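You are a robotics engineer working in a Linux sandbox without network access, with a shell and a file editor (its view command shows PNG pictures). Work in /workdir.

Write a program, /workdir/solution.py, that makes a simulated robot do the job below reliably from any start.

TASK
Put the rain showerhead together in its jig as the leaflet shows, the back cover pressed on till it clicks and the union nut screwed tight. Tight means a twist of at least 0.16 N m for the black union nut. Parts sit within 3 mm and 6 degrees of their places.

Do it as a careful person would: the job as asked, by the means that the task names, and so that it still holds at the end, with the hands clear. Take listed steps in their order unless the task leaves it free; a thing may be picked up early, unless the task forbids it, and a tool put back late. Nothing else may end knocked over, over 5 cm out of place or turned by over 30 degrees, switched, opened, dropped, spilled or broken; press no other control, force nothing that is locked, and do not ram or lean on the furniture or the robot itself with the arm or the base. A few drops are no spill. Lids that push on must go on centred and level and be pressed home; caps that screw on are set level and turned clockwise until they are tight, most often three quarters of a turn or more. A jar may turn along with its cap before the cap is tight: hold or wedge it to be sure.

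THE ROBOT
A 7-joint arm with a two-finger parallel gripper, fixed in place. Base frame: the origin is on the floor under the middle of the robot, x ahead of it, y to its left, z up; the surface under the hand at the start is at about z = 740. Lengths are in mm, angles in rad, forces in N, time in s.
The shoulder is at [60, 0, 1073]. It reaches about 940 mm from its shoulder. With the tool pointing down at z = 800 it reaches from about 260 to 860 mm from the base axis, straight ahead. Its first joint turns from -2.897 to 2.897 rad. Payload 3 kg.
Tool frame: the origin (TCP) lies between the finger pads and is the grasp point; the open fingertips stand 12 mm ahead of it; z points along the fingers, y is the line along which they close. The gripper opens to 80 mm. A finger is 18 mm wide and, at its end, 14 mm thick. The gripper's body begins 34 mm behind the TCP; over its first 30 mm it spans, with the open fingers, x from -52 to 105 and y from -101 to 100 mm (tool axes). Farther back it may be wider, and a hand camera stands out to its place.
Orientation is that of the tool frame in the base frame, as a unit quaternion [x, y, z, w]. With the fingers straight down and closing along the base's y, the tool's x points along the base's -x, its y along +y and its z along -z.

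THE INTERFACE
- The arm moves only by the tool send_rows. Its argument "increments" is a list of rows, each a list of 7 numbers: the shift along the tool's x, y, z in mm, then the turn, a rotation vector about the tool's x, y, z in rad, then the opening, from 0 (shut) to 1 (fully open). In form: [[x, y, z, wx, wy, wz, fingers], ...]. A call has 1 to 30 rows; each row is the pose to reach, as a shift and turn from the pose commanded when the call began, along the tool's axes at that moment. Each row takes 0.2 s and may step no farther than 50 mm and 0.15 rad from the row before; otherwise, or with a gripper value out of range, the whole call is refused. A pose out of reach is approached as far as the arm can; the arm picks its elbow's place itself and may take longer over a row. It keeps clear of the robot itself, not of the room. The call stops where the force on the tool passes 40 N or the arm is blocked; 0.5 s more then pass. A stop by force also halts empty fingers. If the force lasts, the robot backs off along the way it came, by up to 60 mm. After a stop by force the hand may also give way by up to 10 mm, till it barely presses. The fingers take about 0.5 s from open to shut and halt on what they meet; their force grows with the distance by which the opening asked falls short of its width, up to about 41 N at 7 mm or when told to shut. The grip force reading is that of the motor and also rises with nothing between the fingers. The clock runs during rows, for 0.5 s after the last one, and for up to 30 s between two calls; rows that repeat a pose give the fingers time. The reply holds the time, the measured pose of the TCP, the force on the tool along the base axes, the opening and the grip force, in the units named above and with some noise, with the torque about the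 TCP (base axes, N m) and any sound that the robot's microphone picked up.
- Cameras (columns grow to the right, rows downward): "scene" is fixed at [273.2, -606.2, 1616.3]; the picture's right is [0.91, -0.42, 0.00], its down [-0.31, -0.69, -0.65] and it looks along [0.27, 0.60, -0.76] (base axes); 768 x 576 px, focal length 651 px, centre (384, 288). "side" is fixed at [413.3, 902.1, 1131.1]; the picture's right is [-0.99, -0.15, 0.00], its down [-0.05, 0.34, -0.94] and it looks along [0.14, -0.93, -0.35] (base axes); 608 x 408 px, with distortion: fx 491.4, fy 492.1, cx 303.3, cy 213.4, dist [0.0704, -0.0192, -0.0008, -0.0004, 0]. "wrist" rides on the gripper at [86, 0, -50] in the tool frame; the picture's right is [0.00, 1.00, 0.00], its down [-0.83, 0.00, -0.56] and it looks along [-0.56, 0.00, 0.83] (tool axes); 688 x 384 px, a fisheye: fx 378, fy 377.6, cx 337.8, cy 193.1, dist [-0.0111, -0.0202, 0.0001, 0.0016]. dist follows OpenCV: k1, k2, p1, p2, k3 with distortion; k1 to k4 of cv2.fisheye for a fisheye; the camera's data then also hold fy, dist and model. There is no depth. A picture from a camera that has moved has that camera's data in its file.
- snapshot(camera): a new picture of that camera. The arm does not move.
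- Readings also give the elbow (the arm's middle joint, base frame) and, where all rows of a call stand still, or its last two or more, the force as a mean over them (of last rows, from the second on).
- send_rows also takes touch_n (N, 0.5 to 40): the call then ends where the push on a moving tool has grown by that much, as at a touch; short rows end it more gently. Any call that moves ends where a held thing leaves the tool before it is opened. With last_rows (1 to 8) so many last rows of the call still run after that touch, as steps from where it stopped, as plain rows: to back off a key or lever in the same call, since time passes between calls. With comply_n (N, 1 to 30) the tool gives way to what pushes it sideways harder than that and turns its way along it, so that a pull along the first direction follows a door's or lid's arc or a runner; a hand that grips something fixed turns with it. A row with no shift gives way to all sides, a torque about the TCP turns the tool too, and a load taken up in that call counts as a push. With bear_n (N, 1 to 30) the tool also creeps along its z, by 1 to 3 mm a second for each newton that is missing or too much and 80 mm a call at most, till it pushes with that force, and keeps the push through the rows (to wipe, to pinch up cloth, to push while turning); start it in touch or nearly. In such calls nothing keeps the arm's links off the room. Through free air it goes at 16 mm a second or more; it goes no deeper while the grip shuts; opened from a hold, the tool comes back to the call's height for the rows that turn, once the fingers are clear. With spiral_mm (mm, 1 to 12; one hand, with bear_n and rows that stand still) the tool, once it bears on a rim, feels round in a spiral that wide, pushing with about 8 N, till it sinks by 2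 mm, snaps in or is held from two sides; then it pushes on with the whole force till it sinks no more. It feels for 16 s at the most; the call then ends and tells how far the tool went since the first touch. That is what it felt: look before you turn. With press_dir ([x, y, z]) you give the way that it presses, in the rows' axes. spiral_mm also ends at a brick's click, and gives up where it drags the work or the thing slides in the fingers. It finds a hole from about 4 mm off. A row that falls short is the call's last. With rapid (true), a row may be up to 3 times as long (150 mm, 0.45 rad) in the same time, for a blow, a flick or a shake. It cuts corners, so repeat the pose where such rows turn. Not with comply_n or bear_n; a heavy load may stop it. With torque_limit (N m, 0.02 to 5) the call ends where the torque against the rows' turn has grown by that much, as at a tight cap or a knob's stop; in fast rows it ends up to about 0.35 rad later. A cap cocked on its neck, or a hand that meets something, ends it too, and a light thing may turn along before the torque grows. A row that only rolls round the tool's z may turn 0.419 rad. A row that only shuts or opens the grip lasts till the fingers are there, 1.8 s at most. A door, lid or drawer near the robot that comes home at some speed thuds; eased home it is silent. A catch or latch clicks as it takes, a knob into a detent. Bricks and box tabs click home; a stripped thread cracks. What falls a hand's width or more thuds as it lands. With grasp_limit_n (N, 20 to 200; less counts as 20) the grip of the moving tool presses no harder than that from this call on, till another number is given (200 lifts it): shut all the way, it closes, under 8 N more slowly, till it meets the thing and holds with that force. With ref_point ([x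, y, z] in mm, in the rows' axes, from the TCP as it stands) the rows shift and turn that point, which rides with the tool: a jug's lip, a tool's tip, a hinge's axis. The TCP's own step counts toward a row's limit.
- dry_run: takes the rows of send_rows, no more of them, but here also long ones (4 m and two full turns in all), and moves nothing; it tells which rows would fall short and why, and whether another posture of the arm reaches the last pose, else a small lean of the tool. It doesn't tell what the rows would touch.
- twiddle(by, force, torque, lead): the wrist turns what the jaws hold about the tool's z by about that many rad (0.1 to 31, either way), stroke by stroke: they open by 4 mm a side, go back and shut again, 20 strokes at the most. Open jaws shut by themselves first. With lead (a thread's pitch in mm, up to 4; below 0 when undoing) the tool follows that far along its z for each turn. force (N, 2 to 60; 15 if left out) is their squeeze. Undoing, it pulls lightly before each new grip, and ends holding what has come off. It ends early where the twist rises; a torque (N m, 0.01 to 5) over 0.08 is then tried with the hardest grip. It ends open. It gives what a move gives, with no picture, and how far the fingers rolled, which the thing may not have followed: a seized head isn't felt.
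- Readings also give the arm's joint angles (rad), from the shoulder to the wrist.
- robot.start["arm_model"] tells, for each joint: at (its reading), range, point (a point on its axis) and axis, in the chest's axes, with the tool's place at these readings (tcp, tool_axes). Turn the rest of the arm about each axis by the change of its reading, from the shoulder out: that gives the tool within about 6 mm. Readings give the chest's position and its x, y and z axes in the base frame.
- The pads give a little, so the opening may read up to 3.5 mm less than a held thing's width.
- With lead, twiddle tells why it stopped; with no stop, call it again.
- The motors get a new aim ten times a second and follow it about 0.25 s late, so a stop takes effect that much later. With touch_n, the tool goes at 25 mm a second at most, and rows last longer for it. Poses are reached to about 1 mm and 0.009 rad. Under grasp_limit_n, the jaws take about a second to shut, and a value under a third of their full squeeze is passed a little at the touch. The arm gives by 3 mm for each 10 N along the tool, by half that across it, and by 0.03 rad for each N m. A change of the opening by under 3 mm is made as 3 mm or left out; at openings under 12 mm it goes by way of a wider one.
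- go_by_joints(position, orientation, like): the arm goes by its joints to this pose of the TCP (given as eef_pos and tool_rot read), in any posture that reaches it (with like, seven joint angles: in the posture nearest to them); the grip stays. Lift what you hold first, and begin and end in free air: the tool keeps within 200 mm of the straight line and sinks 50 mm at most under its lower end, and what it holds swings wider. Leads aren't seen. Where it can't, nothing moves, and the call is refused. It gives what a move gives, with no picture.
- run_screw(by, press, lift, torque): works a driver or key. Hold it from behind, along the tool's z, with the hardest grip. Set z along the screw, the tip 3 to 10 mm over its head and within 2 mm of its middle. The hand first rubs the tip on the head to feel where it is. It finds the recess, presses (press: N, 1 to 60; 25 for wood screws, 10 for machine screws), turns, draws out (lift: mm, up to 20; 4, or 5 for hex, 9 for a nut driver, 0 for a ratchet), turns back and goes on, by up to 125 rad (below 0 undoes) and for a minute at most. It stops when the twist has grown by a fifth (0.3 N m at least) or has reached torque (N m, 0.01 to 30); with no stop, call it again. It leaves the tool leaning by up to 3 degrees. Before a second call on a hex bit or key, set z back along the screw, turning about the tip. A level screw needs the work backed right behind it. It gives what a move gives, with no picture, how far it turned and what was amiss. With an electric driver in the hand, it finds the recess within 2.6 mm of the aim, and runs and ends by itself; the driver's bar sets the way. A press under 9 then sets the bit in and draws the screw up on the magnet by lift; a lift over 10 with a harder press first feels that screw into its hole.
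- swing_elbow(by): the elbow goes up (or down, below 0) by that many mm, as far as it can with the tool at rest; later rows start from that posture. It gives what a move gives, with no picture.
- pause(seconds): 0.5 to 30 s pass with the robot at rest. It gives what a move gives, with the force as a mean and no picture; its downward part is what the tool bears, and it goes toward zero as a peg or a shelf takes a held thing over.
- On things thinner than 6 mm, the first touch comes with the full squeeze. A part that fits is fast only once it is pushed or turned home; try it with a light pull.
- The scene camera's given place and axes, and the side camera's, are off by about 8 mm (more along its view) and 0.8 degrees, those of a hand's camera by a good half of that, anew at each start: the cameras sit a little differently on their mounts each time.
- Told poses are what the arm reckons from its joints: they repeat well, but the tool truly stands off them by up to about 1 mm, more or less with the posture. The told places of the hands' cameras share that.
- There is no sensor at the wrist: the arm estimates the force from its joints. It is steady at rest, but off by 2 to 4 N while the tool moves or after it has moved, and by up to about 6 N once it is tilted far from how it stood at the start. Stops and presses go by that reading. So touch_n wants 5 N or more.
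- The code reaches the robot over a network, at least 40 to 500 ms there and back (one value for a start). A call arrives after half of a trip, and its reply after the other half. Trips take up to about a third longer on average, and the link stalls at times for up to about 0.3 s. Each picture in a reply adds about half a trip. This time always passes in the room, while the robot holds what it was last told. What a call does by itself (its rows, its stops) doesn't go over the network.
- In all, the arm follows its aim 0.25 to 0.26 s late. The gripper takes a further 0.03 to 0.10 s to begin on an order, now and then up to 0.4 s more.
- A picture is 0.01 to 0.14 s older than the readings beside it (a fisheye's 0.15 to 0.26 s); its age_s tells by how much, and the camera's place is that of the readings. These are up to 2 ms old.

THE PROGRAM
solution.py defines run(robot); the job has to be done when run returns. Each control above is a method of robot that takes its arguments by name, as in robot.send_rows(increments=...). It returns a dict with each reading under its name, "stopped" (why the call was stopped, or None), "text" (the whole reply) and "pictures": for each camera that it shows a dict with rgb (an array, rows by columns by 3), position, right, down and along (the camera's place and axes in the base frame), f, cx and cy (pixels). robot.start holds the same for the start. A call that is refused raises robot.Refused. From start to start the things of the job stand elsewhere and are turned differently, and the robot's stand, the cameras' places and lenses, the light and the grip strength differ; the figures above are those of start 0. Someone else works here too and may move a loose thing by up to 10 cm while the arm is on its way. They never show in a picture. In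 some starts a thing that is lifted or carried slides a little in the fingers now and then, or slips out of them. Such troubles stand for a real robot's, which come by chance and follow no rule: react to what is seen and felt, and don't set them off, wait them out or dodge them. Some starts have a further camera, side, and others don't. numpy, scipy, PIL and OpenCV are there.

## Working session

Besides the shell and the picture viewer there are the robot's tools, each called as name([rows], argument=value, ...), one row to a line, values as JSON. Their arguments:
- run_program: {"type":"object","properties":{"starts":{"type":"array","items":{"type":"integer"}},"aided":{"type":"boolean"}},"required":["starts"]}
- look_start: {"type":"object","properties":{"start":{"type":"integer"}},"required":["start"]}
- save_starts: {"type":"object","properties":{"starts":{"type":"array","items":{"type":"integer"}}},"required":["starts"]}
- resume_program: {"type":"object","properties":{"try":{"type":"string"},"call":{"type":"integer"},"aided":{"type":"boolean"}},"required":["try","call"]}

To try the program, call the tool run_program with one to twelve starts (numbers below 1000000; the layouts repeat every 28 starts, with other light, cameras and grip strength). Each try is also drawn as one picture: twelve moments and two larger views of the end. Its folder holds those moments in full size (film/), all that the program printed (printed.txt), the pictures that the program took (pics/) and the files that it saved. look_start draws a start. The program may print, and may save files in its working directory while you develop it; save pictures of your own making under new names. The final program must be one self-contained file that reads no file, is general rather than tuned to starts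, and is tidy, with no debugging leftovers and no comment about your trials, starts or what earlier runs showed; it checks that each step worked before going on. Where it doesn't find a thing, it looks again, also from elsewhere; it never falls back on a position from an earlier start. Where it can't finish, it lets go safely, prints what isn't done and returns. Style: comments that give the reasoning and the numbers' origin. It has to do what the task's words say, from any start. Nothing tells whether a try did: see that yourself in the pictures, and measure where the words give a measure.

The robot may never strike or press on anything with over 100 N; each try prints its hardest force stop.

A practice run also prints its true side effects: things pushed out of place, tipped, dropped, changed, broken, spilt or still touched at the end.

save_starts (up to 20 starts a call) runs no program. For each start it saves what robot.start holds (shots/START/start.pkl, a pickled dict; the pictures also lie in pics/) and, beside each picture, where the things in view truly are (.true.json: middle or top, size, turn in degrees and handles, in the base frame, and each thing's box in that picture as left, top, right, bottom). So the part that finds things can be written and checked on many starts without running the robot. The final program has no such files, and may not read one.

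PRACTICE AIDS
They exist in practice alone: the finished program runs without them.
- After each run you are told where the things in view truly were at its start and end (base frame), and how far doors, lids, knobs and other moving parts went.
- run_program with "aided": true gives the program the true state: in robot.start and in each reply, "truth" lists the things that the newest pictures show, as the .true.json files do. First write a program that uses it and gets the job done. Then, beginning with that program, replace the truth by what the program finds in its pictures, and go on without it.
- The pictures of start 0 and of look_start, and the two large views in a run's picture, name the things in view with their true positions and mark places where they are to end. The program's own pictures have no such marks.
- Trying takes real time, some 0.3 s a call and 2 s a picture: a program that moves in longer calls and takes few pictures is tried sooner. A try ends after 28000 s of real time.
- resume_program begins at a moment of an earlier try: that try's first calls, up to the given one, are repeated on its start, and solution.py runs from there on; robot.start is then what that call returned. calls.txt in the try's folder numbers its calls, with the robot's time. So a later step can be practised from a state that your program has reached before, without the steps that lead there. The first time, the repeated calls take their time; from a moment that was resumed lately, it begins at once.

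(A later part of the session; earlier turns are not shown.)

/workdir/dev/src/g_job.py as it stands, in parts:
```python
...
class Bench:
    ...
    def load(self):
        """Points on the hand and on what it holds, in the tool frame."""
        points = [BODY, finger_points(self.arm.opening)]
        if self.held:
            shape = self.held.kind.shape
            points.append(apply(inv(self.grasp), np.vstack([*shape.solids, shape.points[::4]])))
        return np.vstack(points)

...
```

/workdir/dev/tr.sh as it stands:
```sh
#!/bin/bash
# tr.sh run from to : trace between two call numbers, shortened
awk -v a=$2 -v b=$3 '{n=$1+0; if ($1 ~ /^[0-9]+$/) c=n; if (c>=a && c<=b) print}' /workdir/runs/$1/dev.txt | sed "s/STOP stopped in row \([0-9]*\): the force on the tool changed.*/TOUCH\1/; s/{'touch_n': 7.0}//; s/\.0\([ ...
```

run_program(starts=[39,40,42,43,44,45,46,47], aided=true)

```text
start 39: the program ran to its end; ended at 673 s after 335 calls; force stops 0; side effects: none; picture: runs/048_start39/film.png
truly, at the start (base frame, mm): grey nozzle strip middle [641.0, 360.0, 747.0], turned 1.0 degrees; blue nozzle strip middle [670.0, 65.0, 747.0], turned 93.0 degrees; blue nozzle strip middle [462.0, -86.0, 747.0], turned 105.0 degrees; grey nozzle strip middle [769.0, 59.0, 747.0], turned 75.0 degrees; white water spreader middle [820.0, 193.0, 745.0], turned 98.0 degrees; green flow limiter middle [589.0, -293.0, 746.0], turned 159.0 degrees; red strainer washer middle [789.0, -253.0, 745.0], turned 85.0 degrees; chrome ball joint middle [489.0, -429.0, 762.0], turned 99.0 degrees; shower back cover middle [644.0, -437.0, 766.0], turned -170.0 degrees; black union nut middle [497.0, -331.0, 754.0], turned 166.0 degrees
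truly, at the end (base frame, mm): grey nozzle strip middle [580.0, -143.0, 761.0], turned 90.0 degrees; blue nozzle strip middle [667.0, -143.0, 761.0], turned 90.0 degrees; blue nozzle strip middle [619.0, -143.0, 761.0], turned -90.0 degrees; grey nozzle strip middle [706.0, -143.0, 761.0], turned 90.0 degrees; white water spreader middle [643.0, -143.0, 774.0], turned 90.0 degrees; green flow limiter middle [643.0, -143.0, 792.0], turned 113.0 degrees; red strainer washer middle [643.0, -143.0, 803.0], turned 95.0 degrees; chrome ball joint middle [643.0, -143.0, 830.0], turned 129.0 degrees; shower back cover middle [643.0, -144.0, 788.0], turned 180.0 degrees; black union nut middle [643.0, -144.0, 817.0], turned -164.0 degrees; shower face plate middle [643.0, -144.0, 764.0], turned -90.0 degrees; showerhead leaflet middle [938.0, -108.0, 873.0], turned -88.0 degrees
Setback: the grey strip 1 does not show where it should in the hand.
The showerhead is together and its nut is tight.

start 40: the program ran to its end; ended at 598 s after 299 calls; force stops 0; side effects: none; picture: runs/048_start40/film.png
truly, at the start (base frame, mm): grey nozzle strip middle [539.0, 177.0, 747.0], turned -84.0 degrees; blue nozzle strip middle [734.0, 266.0, 747.0], turned -97.0 degrees; blue nozzle strip middle [634.0, 211.0, 747.0], turned -119.0 degrees; grey nozzle strip middle [430.0, 112.0, 747.0], turned 63.0 degrees; white water spreader middle [598.0, 328.0, 745.0], turned -89.0 degrees; green flow limiter middle [563.0, -296.0, 746.0], turned -42.0 degrees; red strainer washer middle [573.0, -374.0, 745.0], turned -9.0 degrees; chrome ball joint middle [809.0, -125.0, 762.0], turned 0.0 degrees; shower back cover middle [791.0, -303.0, 767.0], turned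 -87.0 degrees; black union nut middle [560.0, -225.0, 754.0], turned -45.0 degrees; shower face plate middle [643.0, -44.0, 764.0], turned -90.0 degrees
truly, at the end (base frame, mm): grey nozzle strip middle [706.0, -44.0, 761.0], turned -90.0 degrees; blue nozzle strip middle [619.0, -44.0, 761.0], turned -90.0 degrees; blue nozzle strip middle [667.0, -45.0, 761.0], turned -90.0 degrees; grey nozzle strip middle [580.0, -45.0, 761.0], turned 90.0 degrees; white water spreader middle [643.0, -44.0, 774.0], turned -90.0 degrees; green flow limiter middle [643.0, -45.0, 792.0], turned -37.0 degrees; red strainer washer middle [643.0, -45.0, 803.0], turned 24.0 degrees; chrome ball joint middle [643.0, -44.0, 830.0], turned 106.0 degrees; shower back cover middle [643.0, -44.0, 788.0], turned -90.0 degrees; black union nut middle [643.0, -44.0, 817.0], turned -30.0 degrees; shower face plate middle [643.0, -44.0, 764.0], turned -90.0 degrees; showerhead leaflet middle [890.0, 124.0, 873.0], turned -89.0 degrees
The showerhead is together and its nut is tight.

start 42: the program ran to its end; ended at 602 s after 293 calls; force stops 0; side effects: none; picture: runs/048_start42/film.png
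truly, at the start (base frame, mm): grey nozzle strip middle [525.0, 85.0, 747.0], turned -63.0 degrees; blue nozzle strip middle [771.0, 127.0, 747.0], turned 74.0 degrees; blue nozzle strip middle [425.0, -102.0, 747.0], turned -79.0 degrees; grey nozzle strip middle [649.0, 93.0, 747.0], turned -99.0 degrees; white water spreader middle [574.0, 283.0, 745.0], turned 43.0 degrees; green flow limiter middle [526.0, -353.0, 746.0], turned 69.0 degrees; red strainer washer middle [490.0, -151.0, 745.0], turned -86.0 degrees; chrome ball joint middle [416.0, -310.0, 762.0], turned -39.0 degrees; shower back cover middle [707.0, -378.0, 766.0], turned -83.0 degrees; black union nut middle [552.0, -496.0, 754.0], turned 10.0 degrees; shower face plate middle [643.0, -144.0, 764.0], turned -90.0 degrees
truly, at the end (base frame, mm): grey nozzle strip middle [580.0, -144.0, 761.0], turned -90.0 degrees; blue nozzle strip middle [619.0, -144.0, 761.0], turned 90.0 degrees; blue nozzle strip middle [667.0, -144.0, 761.0], turned 90.0 degrees; grey nozzle strip middle [706.0, -144.0, 761.0], turned -90.0 degrees; white water spreader middle [643.0, -144.0, 774.0], turned -90.0 degrees; green flow limiter middle [643.0, -144.0, 792.0], turned 97.0 degrees; red strainer washer middle [643.0, -144.0, 803.0], turned -71.0 degrees; chrome ball joint middle [643.0, -144.0, 830.0], turned -8.0 degrees; shower back cover middle [643.0, -144.0, 788.0], turned -90.0 degrees; black union nut middle [643.0, -144.0, 817.0], turned 40.0 degrees; shower face plate middle [643.0, -144.0, 764.0], turned -90.0 degrees; showerhead leaflet middle [936.0, -134.0, 873.0], turned -95.0 degrees
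The showerhead is together and its nut is tight.

start 43: the program ran to its end; ended at 618 s after 311 calls; force stops 0; side effects: none; picture: runs/048_start43/film.png
truly, at the start (base frame, mm): grey nozzle strip middle [200.0, 569.0, 747.0], turned -125.0 degrees; blue nozzle strip middle [356.0, 555.0, 747.0], turned -130.0 degrees; blue nozzle strip middle [448.0, 700.0, 747.0], turned 132.0 degrees; grey nozzle strip middle [347.0, 331.0, 747.0], turned -77.0 degrees; white water spreader middle [188.0, 720.0, 745.0], turned -88.0 degrees; green flow limiter middle [617.0, 348.0, 746.0], turned 145.0 degrees; red strainer washer middle [464.0, 345.0, 745.0], turned 118.0 degrees; chrome ball joint middle [750.0, 145.0, 762.0], turned -109.0 degrees; shower back cover middle [839.0, 384.0, 766.0], turned -70.0 degrees; black union nut middle [529.0, 80.0, 754.0], turned 50.0 degrees; shower face plate middle [521.0, 459.0, 764.0], turned -45.0 degrees
truly, at the end (base frame, mm): grey nozzle strip middle [565.0, 504.0, 761.0], turned -45.0 degrees; blue nozzle strip middle [538.0, 476.0, 761.0], turned -45.0 degrees; blue nozzle strip middle [504.0, 442.0, 761.0], turned 135.0 degrees; grey nozzle strip middle [476.0, 415.0, 761.0], turned -45.0 degrees; white water spreader middle [521.0, 459.0, 774.0], turned 135.0 degrees; green flow limiter middle [521.0, 459.0, 792.0], turned 86.0 degrees; red strainer washer middle [521.0, 460.0, 803.0], turned -53.0 degrees; chrome ball joint middle [521.0, 459.0, 830.0], turned -78.0 degrees; shower back cover middle [521.0, 459.0, 788.0], turned -45.0 degrees; black union nut middle [521.0, 459.0, 817.0], turned 79.0 degrees; shower face plate middle [521.0, 459.0, 764.0], turned -45.0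 degrees; showerhead leaflet middle [646.0, 756.0, 873.0], turned -40.0 degrees
Setback: the strainer washer is not in the hand.
The showerhead is together and its nut is tight.

start 44: the program ran to its end; ended at 680 s after 337 calls; force stops 0; side effects: none; picture: runs/048_start44/film.png
truly, at the start (base frame, mm): grey nozzle strip middle [597.0, 270.0, 747.0], turned 109.0 degrees; blue nozzle strip middle [772.0, -126.0, 747.0], turned -93.0 degrees; blue nozzle strip middle [415.0, 73.0, 747.0], turned 96.0 degrees; grey nozzle strip middle [656.0, 95.0, 747.0], turned 96.0 degrees; white water spreader middle [760.0, 68.0, 745.0], turned -174.0 degrees; green flow limiter middle [417.0, -408.0, 746.0], turned -162.0 degrees; red strainer washer middle [761.0, -265.0, 745.0], turned 165.0 degrees; chrome ball joint middle [574.0, -590.0, 762.0], turned -163.0 degrees; shower back cover middle [785.0, -414.0, 766.0], turned -111.0 degrees; black union nut middle [464.0, -522.0, 754.0], turned -40.0 degrees; shower face plate middle [643.0, -144.0, 764.0], turned -90.0 degrees
truly, at the end (base frame, mm): grey nozzle strip middle [579.0, -143.0, 761.0], turned 90.0 degrees; blue nozzle strip middle [619.0, -143.0, 761.0], turned -90.0 degrees; blue nozzle strip middle [667.0, -143.0, 761.0], turned 90.0 degrees; grey nozzle strip middle [705.0, -143.0, 761.0], turned 90.0 degrees; white water spreader middle [642.0, -143.0, 774.0], turned -90.0 degrees; green flow limiter middle [642.0, -143.0, 792.0], turned -132.0 degrees; red strainer washer middle [642.0, -143.0, 803.0], turned -148.0 degrees; chrome ball joint middle [643.0, -143.0, 830.0], turned -120.0 degrees; shower back cover middle [643.0, -144.0, 788.0], turned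 -90.0 degrees; black union nut middle [643.0, -144.0, 817.0], turned 5.0 degrees; shower face plate middle [643.0, -144.0, 764.0], turned -90.0 degrees; showerhead leaflet middle [924.0, 10.0, 873.0], turned -90.0 degrees
Setback: the arm did not get through (stopped in row 12: the held thing left the tool; the commanded pose is now the measured one).
The showerhead is together and its nut is tight.

start 45: the program ran to its end; ended at 634 s after 315 calls; force stops 0; side effects: none; picture: runs/048_start45/film.png
truly, at the start (base frame, mm): grey nozzle strip middle [799.0, 224.0, 747.0], turned -109.0 degrees; blue nozzle strip middle [666.0, 352.0, 747.0], turned 86.0 degrees; blue nozzle strip middle [584.0, 312.0, 747.0], turned -88.0 degrees; grey nozzle strip middle [424.0, 116.0, 747.0], turned 158.0 degrees; white water spreader middle [683.0, 552.0, 745.0], turned -74.0 degrees; green flow limiter middle [491.0, 226.0, 746.0], turned -45.0 degrees; red strainer washer middle [471.0, -144.0, 745.0], turned 165.0 degrees; chrome ball joint middle [427.0, 36.0, 762.0], turned 155.0 degrees; shower back cover middle [844.0, -173.0, 766.0], turned 87.0 degrees; black union nut middle [675.0, -246.0, 754.0], turned -153.0 degrees; shower face plate middle [643.0, 106.0, 764.0], turned -90.0 degrees
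truly, at the end (base frame, mm): grey nozzle strip middle [580.0, 107.0, 761.0], turned -90.0 degrees; blue nozzle strip middle [619.0, 106.0, 761.0], turned 90.0 degrees; blue nozzle strip middle [667.0, 107.0, 761.0], turned -90.0 degrees; grey nozzle strip middle [706.0, 107.0, 761.0], turned -90.0 degrees; white water spreader middle [643.0, 107.0, 774.0], turned -90.0 degrees; green flow limiter middle [643.0, 106.0, 792.0], turned -65.0 degrees; red strainer washer middle [643.0, 107.0, 803.0], turned -169.0 degrees; chrome ball joint middle [643.0, 107.0, 830.0], turned 153.0 degrees; shower back cover middle [643.0, 106.0, 788.0], turned 90.0 degrees; black union nut middle [643.0, 106.0, 817.0], turned -124.0 degrees; shower face plate middle [643.0, 106.0, 764.0], turned -90.0 degrees; showerhead leaflet middle [956.0, 192.0, 873.0], turned -92.0 degrees
Setback: the blue strip 2 does not sit in its place.
Setback: the flow limiter is not in the hand.
The showerhead is together and its nut is tight.

start 46: the program ran to its end; ended at 703 s after 305 calls; force stops 0; side effects: none; picture: runs/048_start46/film.png
truly, at the start (base frame, mm): grey nozzle strip middle [424.0, 69.0, 747.0], turned 105.0 degrees; blue nozzle strip middle [661.0, 152.0, 747.0], turned -90.0 degrees; blue nozzle strip middle [525.0, 136.0, 747.0], turned -84.0 degrees; grey nozzle strip middle [754.0, 137.0, 747.0], turned -109.0 degrees; white water spreader middle [594.0, 329.0, 745.0], turned -77.0 degrees; green flow limiter middle [784.0, 11.0, 746.0], turned -131.0 degrees; red strainer washer middle [477.0, -364.0, 745.0], turned 164.0 degrees; chrome ball joint middle [593.0, -497.0, 762.0], turned -24.0 degrees; shower back cover middle [810.0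, -393.0, 766.0], turned 53.0 degrees; black union nut middle [472.0, -211.0, 754.0], turned -35.0 degrees
truly, at the end (base frame, mm): grey nozzle strip middle [706.0, -95.0, 761.0], turned 90.0 degrees; blue nozzle strip middle [667.0, -95.0, 761.0], turned -90.0 degrees; blue nozzle strip middle [619.0, -95.0, 761.0], turned -90.0 degrees; grey nozzle strip middle [580.0, -95.0, 761.0], turned -90.0 degrees; white water spreader middle [643.0, -95.0, 774.0], turned -90.0 degrees; green flow limiter middle [643.0, -95.0, 792.0], turned -115.0 degrees; red strainer washer middle [643.0, -95.0, 803.0], turned -164.0 degrees; chrome ball joint middle [643.0, -95.0, 830.0], turned 6.0 degrees; shower back cover middle [643.0, -94.0, 788.0], turned 90.0 degrees; black union nut middle [643.0, -94.0, 817.0], turned -21.0 degrees; shower face plate middle [643.0, -94.0, 764.0], turned -90.0 degrees; showerhead leaflet middle [922.0, 17.0, 873.0], turned -91.0 degrees
The showerhead is together and its nut is tight.

start 47: the program ran to its end; ended at 567 s after 305 calls; force stops 0; side effects: none; picture: runs/048_start47/film.png
truly, at the start (base frame, mm): grey nozzle strip middle [293.0, 403.0, 747.0], turned 158.0 degrees; blue nozzle strip middle [198.0, 571.0, 747.0], turned -30.0 degrees; blue nozzle strip middle [277.0, 626.0, 747.0], turned -35.0 degrees; grey nozzle strip middle [409.0, 756.0, 747.0], turned -41.0 degrees; white water spreader middle [283.0, 712.0, 745.0], turned -133.0 degrees; green flow limiter middle [740.0, 211.0, 746.0], turned 178.0 degrees; red strainer washer middle [683.0, 227.0, 745.0], turned 42.0 degrees; chrome ball joint middle [646.0, 532.0, 762.0], turned -130.0 degrees; shower back cover middle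 [719.0, 381.0, 767.0], turned -45.0 degrees; black union nut middle [664.0, 127.0, 754.0], turned 119.0 degrees; shower face plate middle [486.0, 494.0, 764.0], turned -45.0 degrees
truly, at the end (base frame, mm): grey nozzle strip middle [531.0, 539.0, 761.0], turned 135.0 degrees; blue nozzle strip middle [469.0, 478.0, 761.0], turned -45.0 degrees; blue nozzle strip middle [503.0, 511.0, 761.0], turned -45.0 degrees; grey nozzle strip middle [441.0, 450.0, 761.0], turned -45.0 degrees; white water spreader middle [486.0, 494.0, 774.0], turned 134.0 degrees; green flow limiter middle [486.0, 494.0, 792.0], turned -151.0 degrees; red strainer washer middle [485.0, 494.0, 803.0], turned 68.0 degrees; chrome ball joint middle [486.0, 494.0, 830.0], turned -116.0 degrees; shower back cover middle [486.0, 494.0, 788.0], turned -45.0 degrees; black union nut middle [486.0, 494.0, 817.0], turned 164.0 degrees; shower face plate middle [486.0, 494.0, 764.0], turned -45.0 degrees; showerhead leaflet middle [623.0, 757.0, 873.0], turned -49.0 degrees
The showerhead is together and its nut is tight.
```

```bash
cd /workdir/dev; python rep.py 048
```

```text
048_start39 F (11, 305) click [26] spirals [198] nut ['-1.0', '-0.8', '-0.7'] [(322, 3), (329, 3)] j3 1.23 heard [] gbj 1
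    low follow:0.08@34grey check_:0.48@51grey measur:0.57@202 inspec:0.56@265black
     34 track_down grey strip 1; 36 examine grey strip 1; 51 SETBACK in put: the grey strip 1 does not show where it should in t; 51 recover; 52 set_down grey strip 1; 57 track_down grey strip 1; 59 examine grey strip 1
048_start40 F (10, 270) click [25] spirals [] nut ['0.4', '-0.3', '1.0'] [(286, 2), (293, 5)] j3 0.97 heard [] gbj 1
    low follow:0.75@198chrome check_:0.81@204chrome measur:0.6@92 inspec:0.42@227black
048_start42 F (6, 275) click [27] spirals [] nut ['0.4', '0.5', '0.5'] [(282, 3), (287, 3)] j3 1.12 heard [] gbj 1
    low follow:0.58@194chrome check_:0.6@74grey measur:0.6@167 inspec:0.64@227black
048_start43 F (6, 169) click [24] spirals [] nut ['-0.1', '-0.4', '0.2'] [(278, 19), (300, 7), (305, 4)] j3 0.78 heard [] gbj 0
    low follow:0.76@117shower check_:0.8@124shower measur:0.6@90 inspec:0.54@239black
     177 SETBACK in take: the strainer washer is not in the hand; 177 recover; 179 track_down strainer washer; 181 examine strainer washer
048_start44 F (7, 277) click [23] spirals [] nut ['-0.6', '-0.9', '-0.2'] [(323, 3), (331, 6)] j3 1.73 heard [] gbj 1
    low follow:0.52@222chrome check_:0.73@98grey measur:0.6@195 inspec:0.58@268black
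     34 slide_clear blue strip 3; 42 slide_clear blue strip 3; 50 slide_clear blue strip 3; 127 slide_clear spreader; 228 SETBACK in put: the arm did not get through (stopped in row 12: th; 228 recover; 230 track_down ball joint; 232 examine ball joint
048_start45 F (8, 296) click [21] spirals [] nut ['0.3', '-0.0', '-0.3'] [(303, 3), (309, 5)] j3 1.17 heard [] gbj 1
    low follow:0.43@215chrome check_:0.85@57blue measur:0.63@98 inspec:0.44@247black
     80 recover; 162 SETBACK in take: the flow limiter is not in the hand; 162 recover; 164 track_down flow limiter; 166 examine flow limiter
048_start46 F (15, 267) click [27] spirals [176] nut ['-0.4', '0.4', '0.7'] [(294, 3), (299, 7)] j3 1.22 heard [] gbj 1
    low follow:0.65@206chrome check_:0.82@119white measur:0.59@200 inspec:0.56@238black
     69 track_down blue strip 3; 71 examine blue strip 3
048_start47 F (6, 240) click [26] spirals [] nut ['0.0', '-0.0', '0.3'] [(260, 7), (292, 20), (299, 18)] j3 0.77 heard [] gbj 0
    low follow:0.73@30grey check_:0.85@114white measur:0.58@94 inspec:0.54@230black
```

```bash
cd /workdir/dev; ./tr.sh 048_start39 28 62 230; echo ------; ./tr.sh 048_start43 168 186 230
```

```text
 28 t=53 move<unwind<survey n=5 p=[368.8,-365.1,1100.1] F=[0.6,-1.3,2.6] w=80.2/0.0 
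29 take grey strip 1
29 plan grey strip 1
 plan: part [768.4 58.8 740.0 0.0 0.0 74.5] grasp [-44.0 0.0 20.8 0.0 0.0 0] twist 1.28 reach 101
 30 t=91 move<travel<look_from n=20 p=[633.7,-102.9,901.1] F=[0.7,-0.4,1.8] w=17.9/0.1 
 31 t=93 move<travel<look_from n=10 p=[756.7,16.9,856.3] F=[0.4,0,-0.1] w=17.9/0.0 
 32 FIT follow_up s=0.81 d=[-0.2 -0.3 0.2 -0.0 0.0 0.2] est [768.6,58.5,747.7] true grey [769,59,747] 75.0 0 [740,755]
 33 t=96 move<travel<look_from n=7 p=[756.4,16.8,795.9] F=[0.1,0.4,1.6] w=17.9/0.0 
 34 FIT follow_up s=0.08 d=[0.0 -1.9 0.0 0.0 -0.0 -0.5] est [770.4,58,747.7] true grey [799,55,747] 74.0 0 [740,755]
34 track_down grey strip 1
 35 t=100 move<travel<look_from n=14 p=[751.8,48,973.2] F=[0,2.2,0.6] w=79.8/0.0 
36 clues grey strip 1
 -> ['[797.3 53.3 740.0 0.0 0.0 72]']
36 examine grey strip 1
 37 t=105 move<travel<look_from n=20 p=[757.6,70.5,900] F=[2.4,0.6,1.8] w=79.8/0.1 
 38 t=107 move<travel<look_from n=5 p=[758.1,72.8,860.7] F=[1.4,0.6,0.8] w=79.8/0.1 
 40 t=112 move<travel<look_from n=20 p=[762.5,70.7,862.7] F=[0,0.7,0.3] w=79.8/0.0 
 41 t=115 move<travel<look_from n=10 p=[764.2,70.1,862.9] F=[-0.8,-0.1,0.9] w=79.8/0.1 
 -> True ('[799.1 54.3 740.0 0.0 0.0 74.1]','proper') [([641,360,747],1,0),([799,55,747],74,0)] best [0.8,0.8,0.8,0.8]
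42 plan grey strip 1
 plan: part [799.1 54.3 740.0 0.0 0.0 74.1] grasp [-44.0 0.0 23.9 -13.9 -11.9 -1.5] twist 1.25 reach 129
 43 t=129 move<travel<look_from n=19 p=[759.1,0.9,853.7] F=[0.7,-0.7,2.2] w=17.9/0.0 
 44 FIT follow_up s=0.85 d=[0.7 0.5 -0.3 0.0 0.0 0] est [798.8,55.1,747.2] true grey [799,55,747] 74.0 0 [740,755]
 45 t=132 move<travel<look_from n=7 p=[785.7,14.5,798.5] F=[0.9,0.9,1.6] w=17.9/0.1 
 46 FIT follow_up s=0.85 d=[0.2 -0.0 0.5 -0.0 0.0 -0] est [798.8,55.2,747.7] true grey [799,55,747] 74.0 0 [740,755]
 47 t=133 move<settle<take n=2 p=[785.8,13.6,777.8] F=[0.3,-0.1,2.3] w=17.9/0.2 
 48 t=135 lower<take n=8 p=[786.3,13.6,764.1] F=[0.7,-0.6,1.1] w=17.9/0.1 
 49 t=137 grip<take n=2 p=[786.2,13.6,764.2] F=[-0.2,-1,1.6] w=8.7/38.0 
49 put grey strip 1
 50 t=140 move<travel<put n=15 p=[704.3,-188.2,805.9] F=[0,0.2,1.5] w=8.7/37.4 
 51 FIT check_grip s=0.44 d=[0.2 0.8 0.2 4.2 1.1 -0.9] est [704.9,-144.5,789.3] true grey [703,-144,789] 91.0 13 [778,799]
 51 FIT check_grip s=0.30 d=[-0.1 0.7 1.1 1.8 0.7 -1.3] est [704.7,-144.8,787.1] true grey [703,-144,789] 91.0 13 [778,799]
 51 FIT check_grip s=0.48 d=[-1.7 0.7 -0.6 8.8 2.1 -1.2] est [705.6,-146.2,788.3] true grey [703,-144,789] 91.0 13 [778,799]
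51 SETBACK in put: the grey strip 1 does not show where it should in the hand
51 recover
 52 t=142 recover<assemble n=1 p=[704.6,-188.5,825.9] F=[0.1,-0.4,-0.5] w=8.7/37.8 
52 set_down grey strip 1
 53 t=146 move<travel<set_down n=20 p=[669.3,248.1,825] F=[0.3,-0.3,-0.1] w=8.7/38.3 
 54 t=148 move<travel<set_down n=7 p=[660.5,320.9,781] F=[-1.2,-0.1,1.9] w=8.4/37.7 
 55 t=150 lower<set_down<recover n=10 p=[660.2,320.7,779] F=[-1,0.2,0.8] w=8.4/37.7 TOUCH4
 56 t=151 grip<let_go<set_down n=2 p=[660.3,320.6,779.1] F=[-1.1,0.2,1.3] w=19.4/0.1 
 57 t=152 move<let_go<set_down n=5 p=[660.4,320.9,840.5] F=[-0.7,-1.8,1] w=19.4/0.0 
57 take grey strip 1
57 track_down grey strip 1
 58 t=156 move<travel<look_from n=17 p=[629.5,343.6,973.3] F=[-0.9,1,0.7] w=80.2/0.1 
59 clues grey strip 1
 -> ['[638.9 363.4 740.0 0.0 0.0 120]','[242.9 399.4 740.0 0.0 0.0 84]']
59 examine grey strip 1
 60 t=160 move<travel<look_from n=10 p=[648.6,370.6,867.3] F=[-0.2,1.1,0.1] w=80.2/0.0 
 62 t=163 move<travel<look_from n=9 p=[607.2,346.1,862.3] F=[1.4,-0.2,0] w=80.2/0.1 
 -> True ('[639.0 359.1 754.8 -0.1 -0.7 119.2]','proper') [([642,361,747],1,0),([639,360,762],119,0)] best [0.78,0.78,0.78,0.78]
------
 168 t=309 grip<feel<<genexpr> n=2 p=[522.1,459.4,841] F=[1.1,0.7,0] w=0.0/31.3 
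 169 t=311 lower<feel<<genexpr> n=9 {'touch_n': 7} p=[522.7,459.5,825.9] F=[-0.8,-1.3,5.9] w=0.0/31.6 
 170 t=312 move<feel<<genexpr> n=2 p=[521.3,459.3,837.7] F=[0.1,1,-0.8] w=0.0/32.1 
 -> -0.1
 seated [0.0 0.0 36.0 0.0 0.0 0]
170 take strainer washer
170 plan strainer washer
 plan: part [463.2 343.4 740.0 0.0 0.0 45] grasp [0.0 0.0 16.0 0.0 0.0 0] twist 0.15 reach 225
 171 t=315 move<travel<look_from n=9 p=[463.2,343.7,851] F=[2,0.2,-0.4] w=32.0/0.1 
 172 FIT follow_up s=0.93 d=[0.1 1.2 -0.2 0.0 0.0 0] est [462.4,344.3,744.9] true red [464,345,745] 118.0 0 [740,750]
 173 t=317 move<travel<look_from n=7 p=[463.7,345.3,790.7] F=[0.4,1.1,0.6] w=32.0/0.0 
 174 FIT follow_up s=1.00 d=[-0.5 -0.4 0.0 0.0 0.0 0] est [462.4,343.7,744.9] true red [464,345,745] 118.0 0 [740,750]
 175 t=319 move<settle<take n=2 p=[463.4,344,769.7] F=[0.4,0.5,0.6] w=32.0/0.1 
 176 t=321 lower<take n=7 p=[463.5,344.2,756.4] F=[0.4,0.4,0.7] w=32.0/0.1 
 177 t=323 grip<take n=2 p=[463.6,344.1,756.5] F=[0.9,0.7,0.4] w=9.2/29.4 
177 SETBACK in take: the strainer washer is not in the hand
177 recover
 178 t=324 grip<recover n=2 p=[463.6,344.1,756.5] F=[0.7,0.7,0.4] w=16.2/1.6 
 179 t=325 recover<assemble n=2 p=[462.9,344.3,805.8] F=[0.6,0.5,-0.9] w=16.2/1.7 
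179 take strainer washer
179 track_down strainer washer
 180 t=328 move<travel<look_from n=14 p=[481,382.3,971.3] F=[0.9,-0.6,-0.4] w=79.8/0.0 
181 clues strainer washer
 -> ['[462.3 346.6 740.0 0.0 0.0 0]']
181 examine strainer washer
 182 t=331 move<travel<look_from n=11 p=[457.9,389,860.4] F=[1.6,0.8,0.5] w=79.8/0.1 
 184 t=334 move<travel<look_from n=11 p=[467.8,310.8,863.1] F=[1,-0.3,-0.6] w=79.8/0.1 
 -> True ('[463.7 345.0 740.0 0.0 0.0 -0]','proper') [([465,346,745],116,0)] best [0.99,0.97,0.61,0.54]
185 plan strainer washer
 plan: part [463.7 345.0 740.0 -0.0 -0.0 -135] grasp [0.0 0.0 16.0 0.0 0.0 0] twist 3.29 reach 226
 186 t=342 move<travel<look_from n=20 p=[464.9,343.7,863] F=[0.9,-1.1,-0.9] w=32.8/0.1 
```

```bash
cd /workdir/dev; ./tr.sh 048_start45 66 88 230; echo ------; ./tr.sh 048_start45 153 168 230; echo -----; ./tr.sh 048_start44 26 62 200
```

```text
 66 t=151 move<travel<look_from n=7 p=[584.1,290.5,794.4] F=[-0.2,-1.1,-1.1] w=17.9/0.1 
 67 FIT follow_up s=0.70 d=[0.1 0.3 0.3 -0.0 0.0 0] est [583.7,313.5,748.1] true blue [584,312,747] -88.0 0 [740,755]
 68 t=152 move<settle<take n=2 p=[584.7,290.8,774.9] F=[-0.6,0.3,-0.5] w=17.9/0.0 
 69 t=154 lower<take n=8 p=[584.3,290.2,759.8] F=[-0.1,0.5,-0.1] w=17.9/0.1 
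 70 t=156 grip<take n=2 p=[584.3,290.1,759.9] F=[-0.7,0.4,-0.1] w=8.7/30.5 
70 put blue strip 2
 71 t=160 move<travel<put n=18 p=[668.3,85.7,802.3] F=[0.5,-0.6,-1] w=8.7/30.9 
 72 FIT check_grip s=0.87 d=[-0.4 0.2 0.0 0.7 0.3 0.1] est [668.4,108.9,790] true blue [668,107,790] -90.0 0 [782,797]
 72 FIT check_grip s=0.87 d=[-0.4 0.2 3.0 0.7 0.3 0.1] est [668.4,108.9,790] true blue [668,107,790] -90.0 0 [782,797]
 72 FIT check_grip s=0.87 d=[-0.4 0.2 0.0 0.8 0.3 0.1] est [668.4,108.9,790] true blue [668,107,790] -90.0 0 [782,797]
 72 FIT measure_head s=0.80 d=[-0.0 -0.2 0.0 0.0 -0.0 -0] 
 73 t=162 move<settle<sink_to n=2 p=[667.3,84.1,782.1] F=[0.2,0.3,-1.2] w=8.7/30.8 
 74 t=164 lower<sink_to<put n=6 p=[668,84.3,774.2] F=[0.9,-0.4,0.3] w=8.7/30.8 TOUCH6
 75 t=165 grip<let_go<put n=2 p=[668,84.1,774.2] F=[0.7,-0.3,0.2] w=12.9/0.1 
 76 t=167 move<let_go<put n=5 p=[667.3,84.1,834.1] F=[1.4,0.7,-1.8] w=12.9/0.1 
76 inspect blue strip 2
 77 t=169 move<travel<look_from n=6 p=[644.6,86.2,871.2] F=[0.1,-0.6,-0.9] w=12.9/0.0 
 78 FIT measure_head s=0.97 d=[-0.0 0.2 0.1 0.0 -0.0 0] 
 78 FIT inspect s=0.70 d=[0.1 -0.3 0.6 2.1 -0.1 0] est [668.2,107.7,762.3] true blue [668,106,761] -90.0 0 [754,769]
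 79 t=174 move<travel<look_from n=19 p=[622.7,106.9,871.6] F=[0.6,-0.7,-0.4] w=12.9/0.1 
 80 FIT measure_head s=0.97 d=[0.0 -0.4 -0.0 0.0 -0.0 -0] 
 80 FIT inspect s=0.70 d=[0.1 -0.0 0.8 -2.0 -0.0 0.1] est [667.8,107.7,762.5] true blue [668,106,761] -90.0 0 [754,769]
80 recover
 81 t=176 grip<recover n=2 p=[622.7,107,871.6] F=[0.5,-0.7,-0.4] w=18.8/0.1 
 82 t=177 recover<assemble n=2 p=[622.1,106.8,921.3] F=[-0.2,0.9,-1.1] w=18.8/0.1 
82 inspect blue strip 2
 83 t=179 move<travel<look_from n=6 p=[623.1,106.1,871.8] F=[0.3,-1.3,0.3] w=18.8/0.0 
 84 FIT measure_head s=0.97 d=[-0.0 0.1 0.1 0.0 -0.0 -0.1] 
 84 FIT inspect s=0.75 d=[0.0 -0.2 0.8 -2.3 -0.1 0] est [667.8,107.5,762.6] true blue [668,106,761] -90.0 0 [754,769]
 85 t=184 move<travel<look_from n=19 p=[644.6,85.9,871.5] F=[-0.4,0.2,-0.7] w=18.8/0.1 
 86 FIT measure_head s=0.97 d=[0.3 0.6 0.0 0.0 -0.0 0] 
 86 FIT inspect s=0.67 d=[0.1 -0.3 0.5 0.8 -0.0 0] est [667.8,107.9,762.3] true blue [668,106,761] -90.0 0 [754,769]
 seated [0.1 -24.3 4.0 0.0 0.0 0]
86 take grey strip 1
86 plan grey strip 1
 plan: part [423.8 117.5 740.0 0.0 0.0 -22.5] grasp [-22.0 0.0 20.8 0.0 0.0 0] twist -0.70 reach 67
 87 t=189 move<travel<look_from n=20 p=[403.3,124.4,855.2] F=[-0.3,-0.3,-0.1] w=18.8/0.1 
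 88 t=190 move<travel<look_from n=1 p=[404,125.3,855.6] F=[-0.1,-0.2,-1.1] w=18.8/0.1 
------
 153 t=296 press<press_cover n=3 p=[643.3,107.7,826.9] F=[1.6,0.6,26.6] w=0.0/24.0 
 154 t=297 press<press_cover n=5 p=[644.2,106.9,827.6] F=[1.1,0.3,-1] w=0.0/24.5 
 155 t=298 move<press_cover n=2 p=[643.6,107.2,858] F=[0.4,-1.3,-0.9] w=0.0/24.7 
155 take flow limiter
155 plan flow limiter
 plan: part [491.2 226.9 740.0 0.0 0.0 15] grasp [0.0 0.0 17.0 0.0 0.0 0] twist -0.17 reach 184
 156 t=301 move<travel<look_from n=10 p=[491.2,226.4,851.7] F=[0.4,0.1,0.4] w=31.9/0.0 
 157 FIT follow_up s=0.98 d=[0.0 0.4 -0.0 -0.0 -0.0 -0] est [491.1,227.3,746] true green [491,226,746] -45.0 0 [740,752]
 158 t=304 move<travel<look_from n=7 p=[490.4,226.1,792.6] F=[0.1,0.7,-0.8] w=31.9/0.1 
 159 FIT follow_up s=1.00 d=[-0.2 -0.2 0.2 -0.0 0.0 -0] est [491,227.1,746.2] true green [491,226,746] -45.0 0 [740,752]
 160 t=305 move<settle<take n=2 p=[490.5,226.2,770.6] F=[0.6,0,-0.5] w=31.9/0.1 
 161 t=308 lower<take n=7 p=[491.1,226.3,757.8] F=[0.6,-0.4,0.5] w=31.9/0.1 
 162 t=309 grip<take n=2 p=[491,226.3,757.8] F=[0.5,-0.5,0.5] w=0.0/23.8 
162 SETBACK in take: the flow limiter is not in the hand
162 recover
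 163 t=310 grip<recover n=2 p=[491,226.3,757.8] F=[0.5,-0.5,0.6] w=5.9/0.1 
 164 t=311 recover<assemble n=2 p=[490.4,225.3,807.3] F=[0.2,-0.6,-0.6] w=5.9/0.1 
164 take flow limiter
164 track_down flow limiter
 165 t=315 move<travel<look_from n=16 p=[514.3,262.1,971] F=[-0.5,-2.4,-2.1] w=79.8/0.1 
166 clues flow limiter
 -> ['[434.1 245.3 740.0 0.0 0.0 0]']
166 examine flow limiter
 167 t=318 move<travel<look_from n=11 p=[434.7,286.5,859.6] F=[1.4,-1.6,-0.8] w=79.8/0.1 
-----
 26 t=51 move<travel<look_from n=12 p=[455.3,-448.7,1069.2] F=[1.3,0.7,1.5] w=80.0/0.0 
 28 t=53 move<unwind<survey n=5 p=[369.6,-365.1,1100.7] F=[1.5,1.1,-0.7] w=80.0/0.1 
29 take blue strip 3
29 plan blue strip 3
 plan: part [772.6 -126.7 740.0 -0.0 -0.0 -93.6] grasp [-44.0 0.0 22.1 14.0 -6.0 0.7] twist -1.51 reach 127
 30 t=91 move<travel<look_from n=20 p=[752.4,-69.5,901.2] F=[0.3,0.3,0.1] w=18.6/0.1 
 31 t=92 move<travel<look_from n=4 p=[752.5,-71.7,854.1] F=[1.4,2.7,2.1] w=18.6/0.0 
 32 FIT follow_up s=0.91 d=[0.1 -0.2 -0.1 0.0 0.0 0.2] est [772.4,-126.8,747.4] true blue [772,-126,747] -93.0 0 [740,755]
 33 t=95 move<travel<look_from n=7 p=[774.1,-83,796.3] F=[-0.8,1.9,0.1] w=18.6/0.1 
 34 FIT follow_up s=0.94 d=[-0.1 0.2 0.5 0.0 0.0 0] est [772.7,-126.7,747.9] true blue [772,-126,747] -93.0 0 [740,755]
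34 slide_clear blue strip 3
 35 t=100 move<travel<slide_clear n=19 p=[771.3,-126,779.8] F=[1.7,0.3,-0.1] w=0.0/30.2 
 36 t=102 lower<slide_clear<approach n=9 p=[771.7,-125.3,767.1] F=[1.4,2.2,-0.1] w=0.0/30.4 TOUCH9
 37 t=104 slide_clear<approach<take n=6 p=[772.5,-115.4,766.9] F=[1,-2,4.3] w=0.0/30.1 
 38 t=105 move<slide_clear<approach n=2 p=[773.1,-114.4,805.9] F=[0.9,1.4,0] w=0.0/30.2 
38 plan blue strip 3
 plan: part [773.4 -114.7 740.4 0.0 -0.0 86.6] grasp [22.0 0.0 21.3 -14.0 0.0 0] twist 1.63 reach 126
 39 t=114 move<travel<look_from n=20 p=[751.2,-90.6,853.1] F=[0.5,3.1,1.4] w=17.9/0.0 
 40 FIT follow_up s=0.84 d=[-2.4 0.5 0.1 -0.0 -0.0 -0.1] est [772.7,-117.1,747.9] true blue [773,-117,747] -93.0 0 [740,755]
 41 t=117 move<travel<look_from n=7 p=[773.1,-94.8,796.4] F=[1.9,2.2,0.2] w=17.9/0.0 
 42 FIT follow_up s=0.83 d=[-0.3 0.1 0.1 -0.0 -0.0 0.1] est [772.6,-117.3,748.1] true blue [773,-117,747] -93.0 0 [740,755]
42 slide_clear blue strip 3
 43 t=122 move<travel<slide_clear n=19 p=[772.1,-116.6,779.9] F=[0.9,0.6,-0.3] w=0.0/30.1 
 44 t=124 lower<slide_clear<approach n=9 p=[772.3,-116.8,767.1] F=[1.6,2.2,1.4] w=0.0/30.5 TOUCH9
 45 t=127 slide_clear<approach<take n=9 p=[773.7,-94.9,766.9] F=[0.4,-1.6,5.1] w=0.0/30.2 
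 46 t=128 move<slide_clear<approach n=2 p=[773.5,-93.1,804.4] F=[2.3,1.8,-0.1] w=0.0/30.7 
46 plan blue strip 3
 plan: part [774.0 -93.4 740.6 0.0 -0.0 -93.4] grasp [-44.0 0.0 21.3 14.0 0.0 0] twist -1.57 reach 128
 47 t=137 move<travel<look_from n=20 p=[754.3,-47.7,855.2] F=[2,0.2,2.1] w=17.9/0.1 
 48 FIT follow_up s=0.82 d=[4.2 0.1 -0.4 0.0 0.0 0.1] est [773.9,-97.6,747.7] true blue [774,-97,747] -93.0 0 [740,755]
 49 t=140 move<travel<look_from n=7 p=[775.6,-52.5,795.9] F=[1.6,0.6,-0.7] w=17.9/0.0 
 50 FIT follow_up s=0.94 d=[0.2 0.0 0.1 0.0 0.0 0.1] est [773.9,-97.8,747.8] true blue [774,-97,747] -93.0 0 [740,755]
50 slide_clear blue strip 3
 51 t=144 move<travel<slide_clear n=19 p=[773.3,-97.5,779.8] F=[1.9,2.1,2] w=0.0/30.5 
 52 t=147 lower<slide_clear<approach n=9 p=[773.3,-97.6,767.2] F=[1.7,0.6,1.5] w=0.0/29.7 TOUCH9
 53 t=149 slide_clear<approach<take n=5 p=[774.7,-85.7,767] F=[1.5,2.8,4.4] w=0.0/30.2 
 54 t=150 move<slide_clear<approach n=2 p=[773.9,-86.2,805.4] F=[-0.5,1.8,1.4] w=0.0/31.4 
54 plan blue strip 3
 plan: part [774.6 -85.8 740.3 0.0 -0.0 86.7] grasp [44.0 0.0 22.1 -14.0 -6.0 -0.7] twist 1.55 reach 128
 55 t=158 move<travel<look_from n=20 p=[753.4,-49.2,853.6] F=[0.6,0.2,0.5] w=17.9/0.0 
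 56 FIT follow_up s=0.83 d=[-0.5 -0.1 -0.0 -0.0 -0.0 -0.1] est [774.7,-86.3,747.8] true blue [775,-86,747] -93.0 0 [740,755]
 57 t=161 move<travel<look_from n=7 p=[776.1,-41.9,797.6] F=[0.9,0.6,0.2] w=17.9/0.1 
 58 FIT follow_up s=0.87 d=[-0.0 -0.2 0.1 -0.0 -0.0 0.1] est [774.8,-86.4,747.9] true blue [775,-86,747] -93.0 0 [740,755]
 59 t=162 move<settle<take n=2 p=[776.8,-42.3,776.7] F=[2.2,1.4,0.5] w=17.9/0.0 
 60 t=164 lower<take n=7 p=[777.1,-42.3,762.7] F=[2.1,0,2.2] w=17.9/0.0 
 61 t=166 grip<take n=2 p=[777,-42.2,764.2] F=[1.2,0.1,3.6] w=8.6/38.6 
61 put blue strip 3
 62 t=169 move<travel<put n=16 p=[618.6,-101.2,804.8] F=[0.9,1.6,0.8] w=8.5/39.0 
```

```bash
cd /workdir/dev; python - <<'E'
import pickle
L=[];f=open('/workdir/runs/048_start43/log.pkl','rb')
try:
    while 1: L.append(pickle.load(f))
except EOFError: pass
for i in (176,177,178):
    print(i,L[i][1] if i!=176 else '',L[i][2]['text'][:900]); print()
E
for d in /workdir/runs/03[4]_* /workdir/runs/04[78]_*; do awk -v d=$(basename $d) '/take strainer washer/{f=1} f&&/grip<take/{match($0,/w=[0-9.]+\/[0-9.]+/); s=substr($0,RSTART,RLENGTH); getline; getline; match($0,/w=[0-9.]+\/[0-9.]+/); print d, s, substr($0,RSTART,RLENGTH); f=0}' $d/dev.txt; done
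```

```text
176  time: 320.7
eef_pos: [463.5, 344.2, 756.4]
tool_rot: [-0.38, 0.925, -0.002, 0.004]
ft_force: [0.4, 0.4, 0.7]
moment: [0.02, 0.13, -0.08]
grip_width: 32.0
grip_force: 0.1
joint angles: [0.543, 0.562, 0.136, 2.244, -0.234, 0.342, 0.098]
elbow: [258.0, 131.9, 1296.9]
joints allow a turn about the tool's z of: [2.793, -4.363]
chest position: [0.1, 0.0, 1073.1]
chest axes: [[1.0, 0.0, 0.0], [0.0, 1.0, 0.0], [0.0, 0.0, 1.0]]

177 {'increments': [[0.0, 0.0, 0.0, 0.0, 0.0, 0.0, 0.19875], [0.0, 0.0, 0.0, 0.0, 0.0, 0.0, 0.19875]]} time: 322.6
eef_pos: [463.6, 344.1, 756.5]
tool_rot: [-0.38, 0.925, -0.002, 0.004]
ft_force: [0.9, 0.7, 0.4]
mean force: [0.71, 0.49, 0.66]
moment: [-0.03, 0.2, -0.11]
grip_width: 9.2
grip_force: 29.4
joint angles: [0.543, 0.562, 0.136, 2.246, -0.234, 0.34, 0.098]
elbow: [258.0, 131.9, 1296.9]
joints allow a turn about the tool's z of: [2.793, -4.363]
chest position: [0.1, 0.0, 1073.1]
chest axes: [[1.0, 0.0, 0.0], [0.0, 1.0, 0.0], [0.0, 0.0, 1.0]]

178 {'increments': [[0.0, 0.0, 0.0, 0.0, 0.0, 0.0, 0.19875], [0.0, 0.0, 0.0, 0.0, 0.0, 0.0, 0.19875]]} time: 323.7
eef_pos: [463.6, 344.1, 756.5]
tool_rot: [-0.38, 0.925, -0.002, 0.004]
ft_force: [0.7, 0.7, 0.4]
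mean force: [0.92, 0.71, 0.44]
moment: [-0.03, 0.19, -0.11]
grip_width: 16.2
grip_force: 1.6
joint angles: [0.543, 0.562, 0.136, 2.246, -0.234, 0.34, 0.098]
elbow: [258.0, 131.9, 1296.9]
joints allow a turn about the tool's z of: [2.793, -4.363]
chest position: [0.1, 0.0, 1073.1]
chest axes: [[1.0, 0.0, 0.0], [0.0, 1.0, 0.0], [0.0, 0.0, 1.0]]

034_start20 w=15.0/4.0 w=15.0/3.9
034_start21 w=16.6/3.1 w=16.6/2.6
034_start28 w=15.0/3.9 w=15.0/3.2
034_start29 w=16.2/2.2 w=16.2/2.0
034_start30 w=16.6/2.7 w=16.6/2.6
034_start31 w=14.8/5.5 w=14.8/5.3
034_start32 w=14.6/4.0 w=14.6/4.0
034_start33 w=16.7/1.8 w=16.7/2.0
047_start34 w=14.5/4.2 w=14.5/4.3
047_start35 w=14.6/4.6 w=14.6/4.5
047_start36 w=16.3/2.2 w=16.3/2.3
047_start37 w=16.2/2.3 w=16.2/2.8
047_start38 w=14.8/4.3 w=14.8/3.9
047_start39 w=16.7/2.7 w=16.7/2.8
047_start40 w=16.4/2.7 w=16.4/2.7
047_start41 w=16.8/2.9 w=16.8/2.6
048_start39 w=16.7/2.7 w=16.7/3.2
048_start40 w=16.8/3.0 w=16.8/2.4
048_start42 w=16.5/2.1 w=16.5/2.4
048_start43 w=9.2/29.4 
048_start43 w=16.2/1.7 w=16.2/1.7
048_start44 w=14.7/4.0 w=14.7/4.0
048_start45 w=14.8/4.0 w=14.8/3.7
048_start46 w=15.8/4.4 w=15.8/4.3
048_start47 w=16.3/3.5 w=16.3/3.1
```

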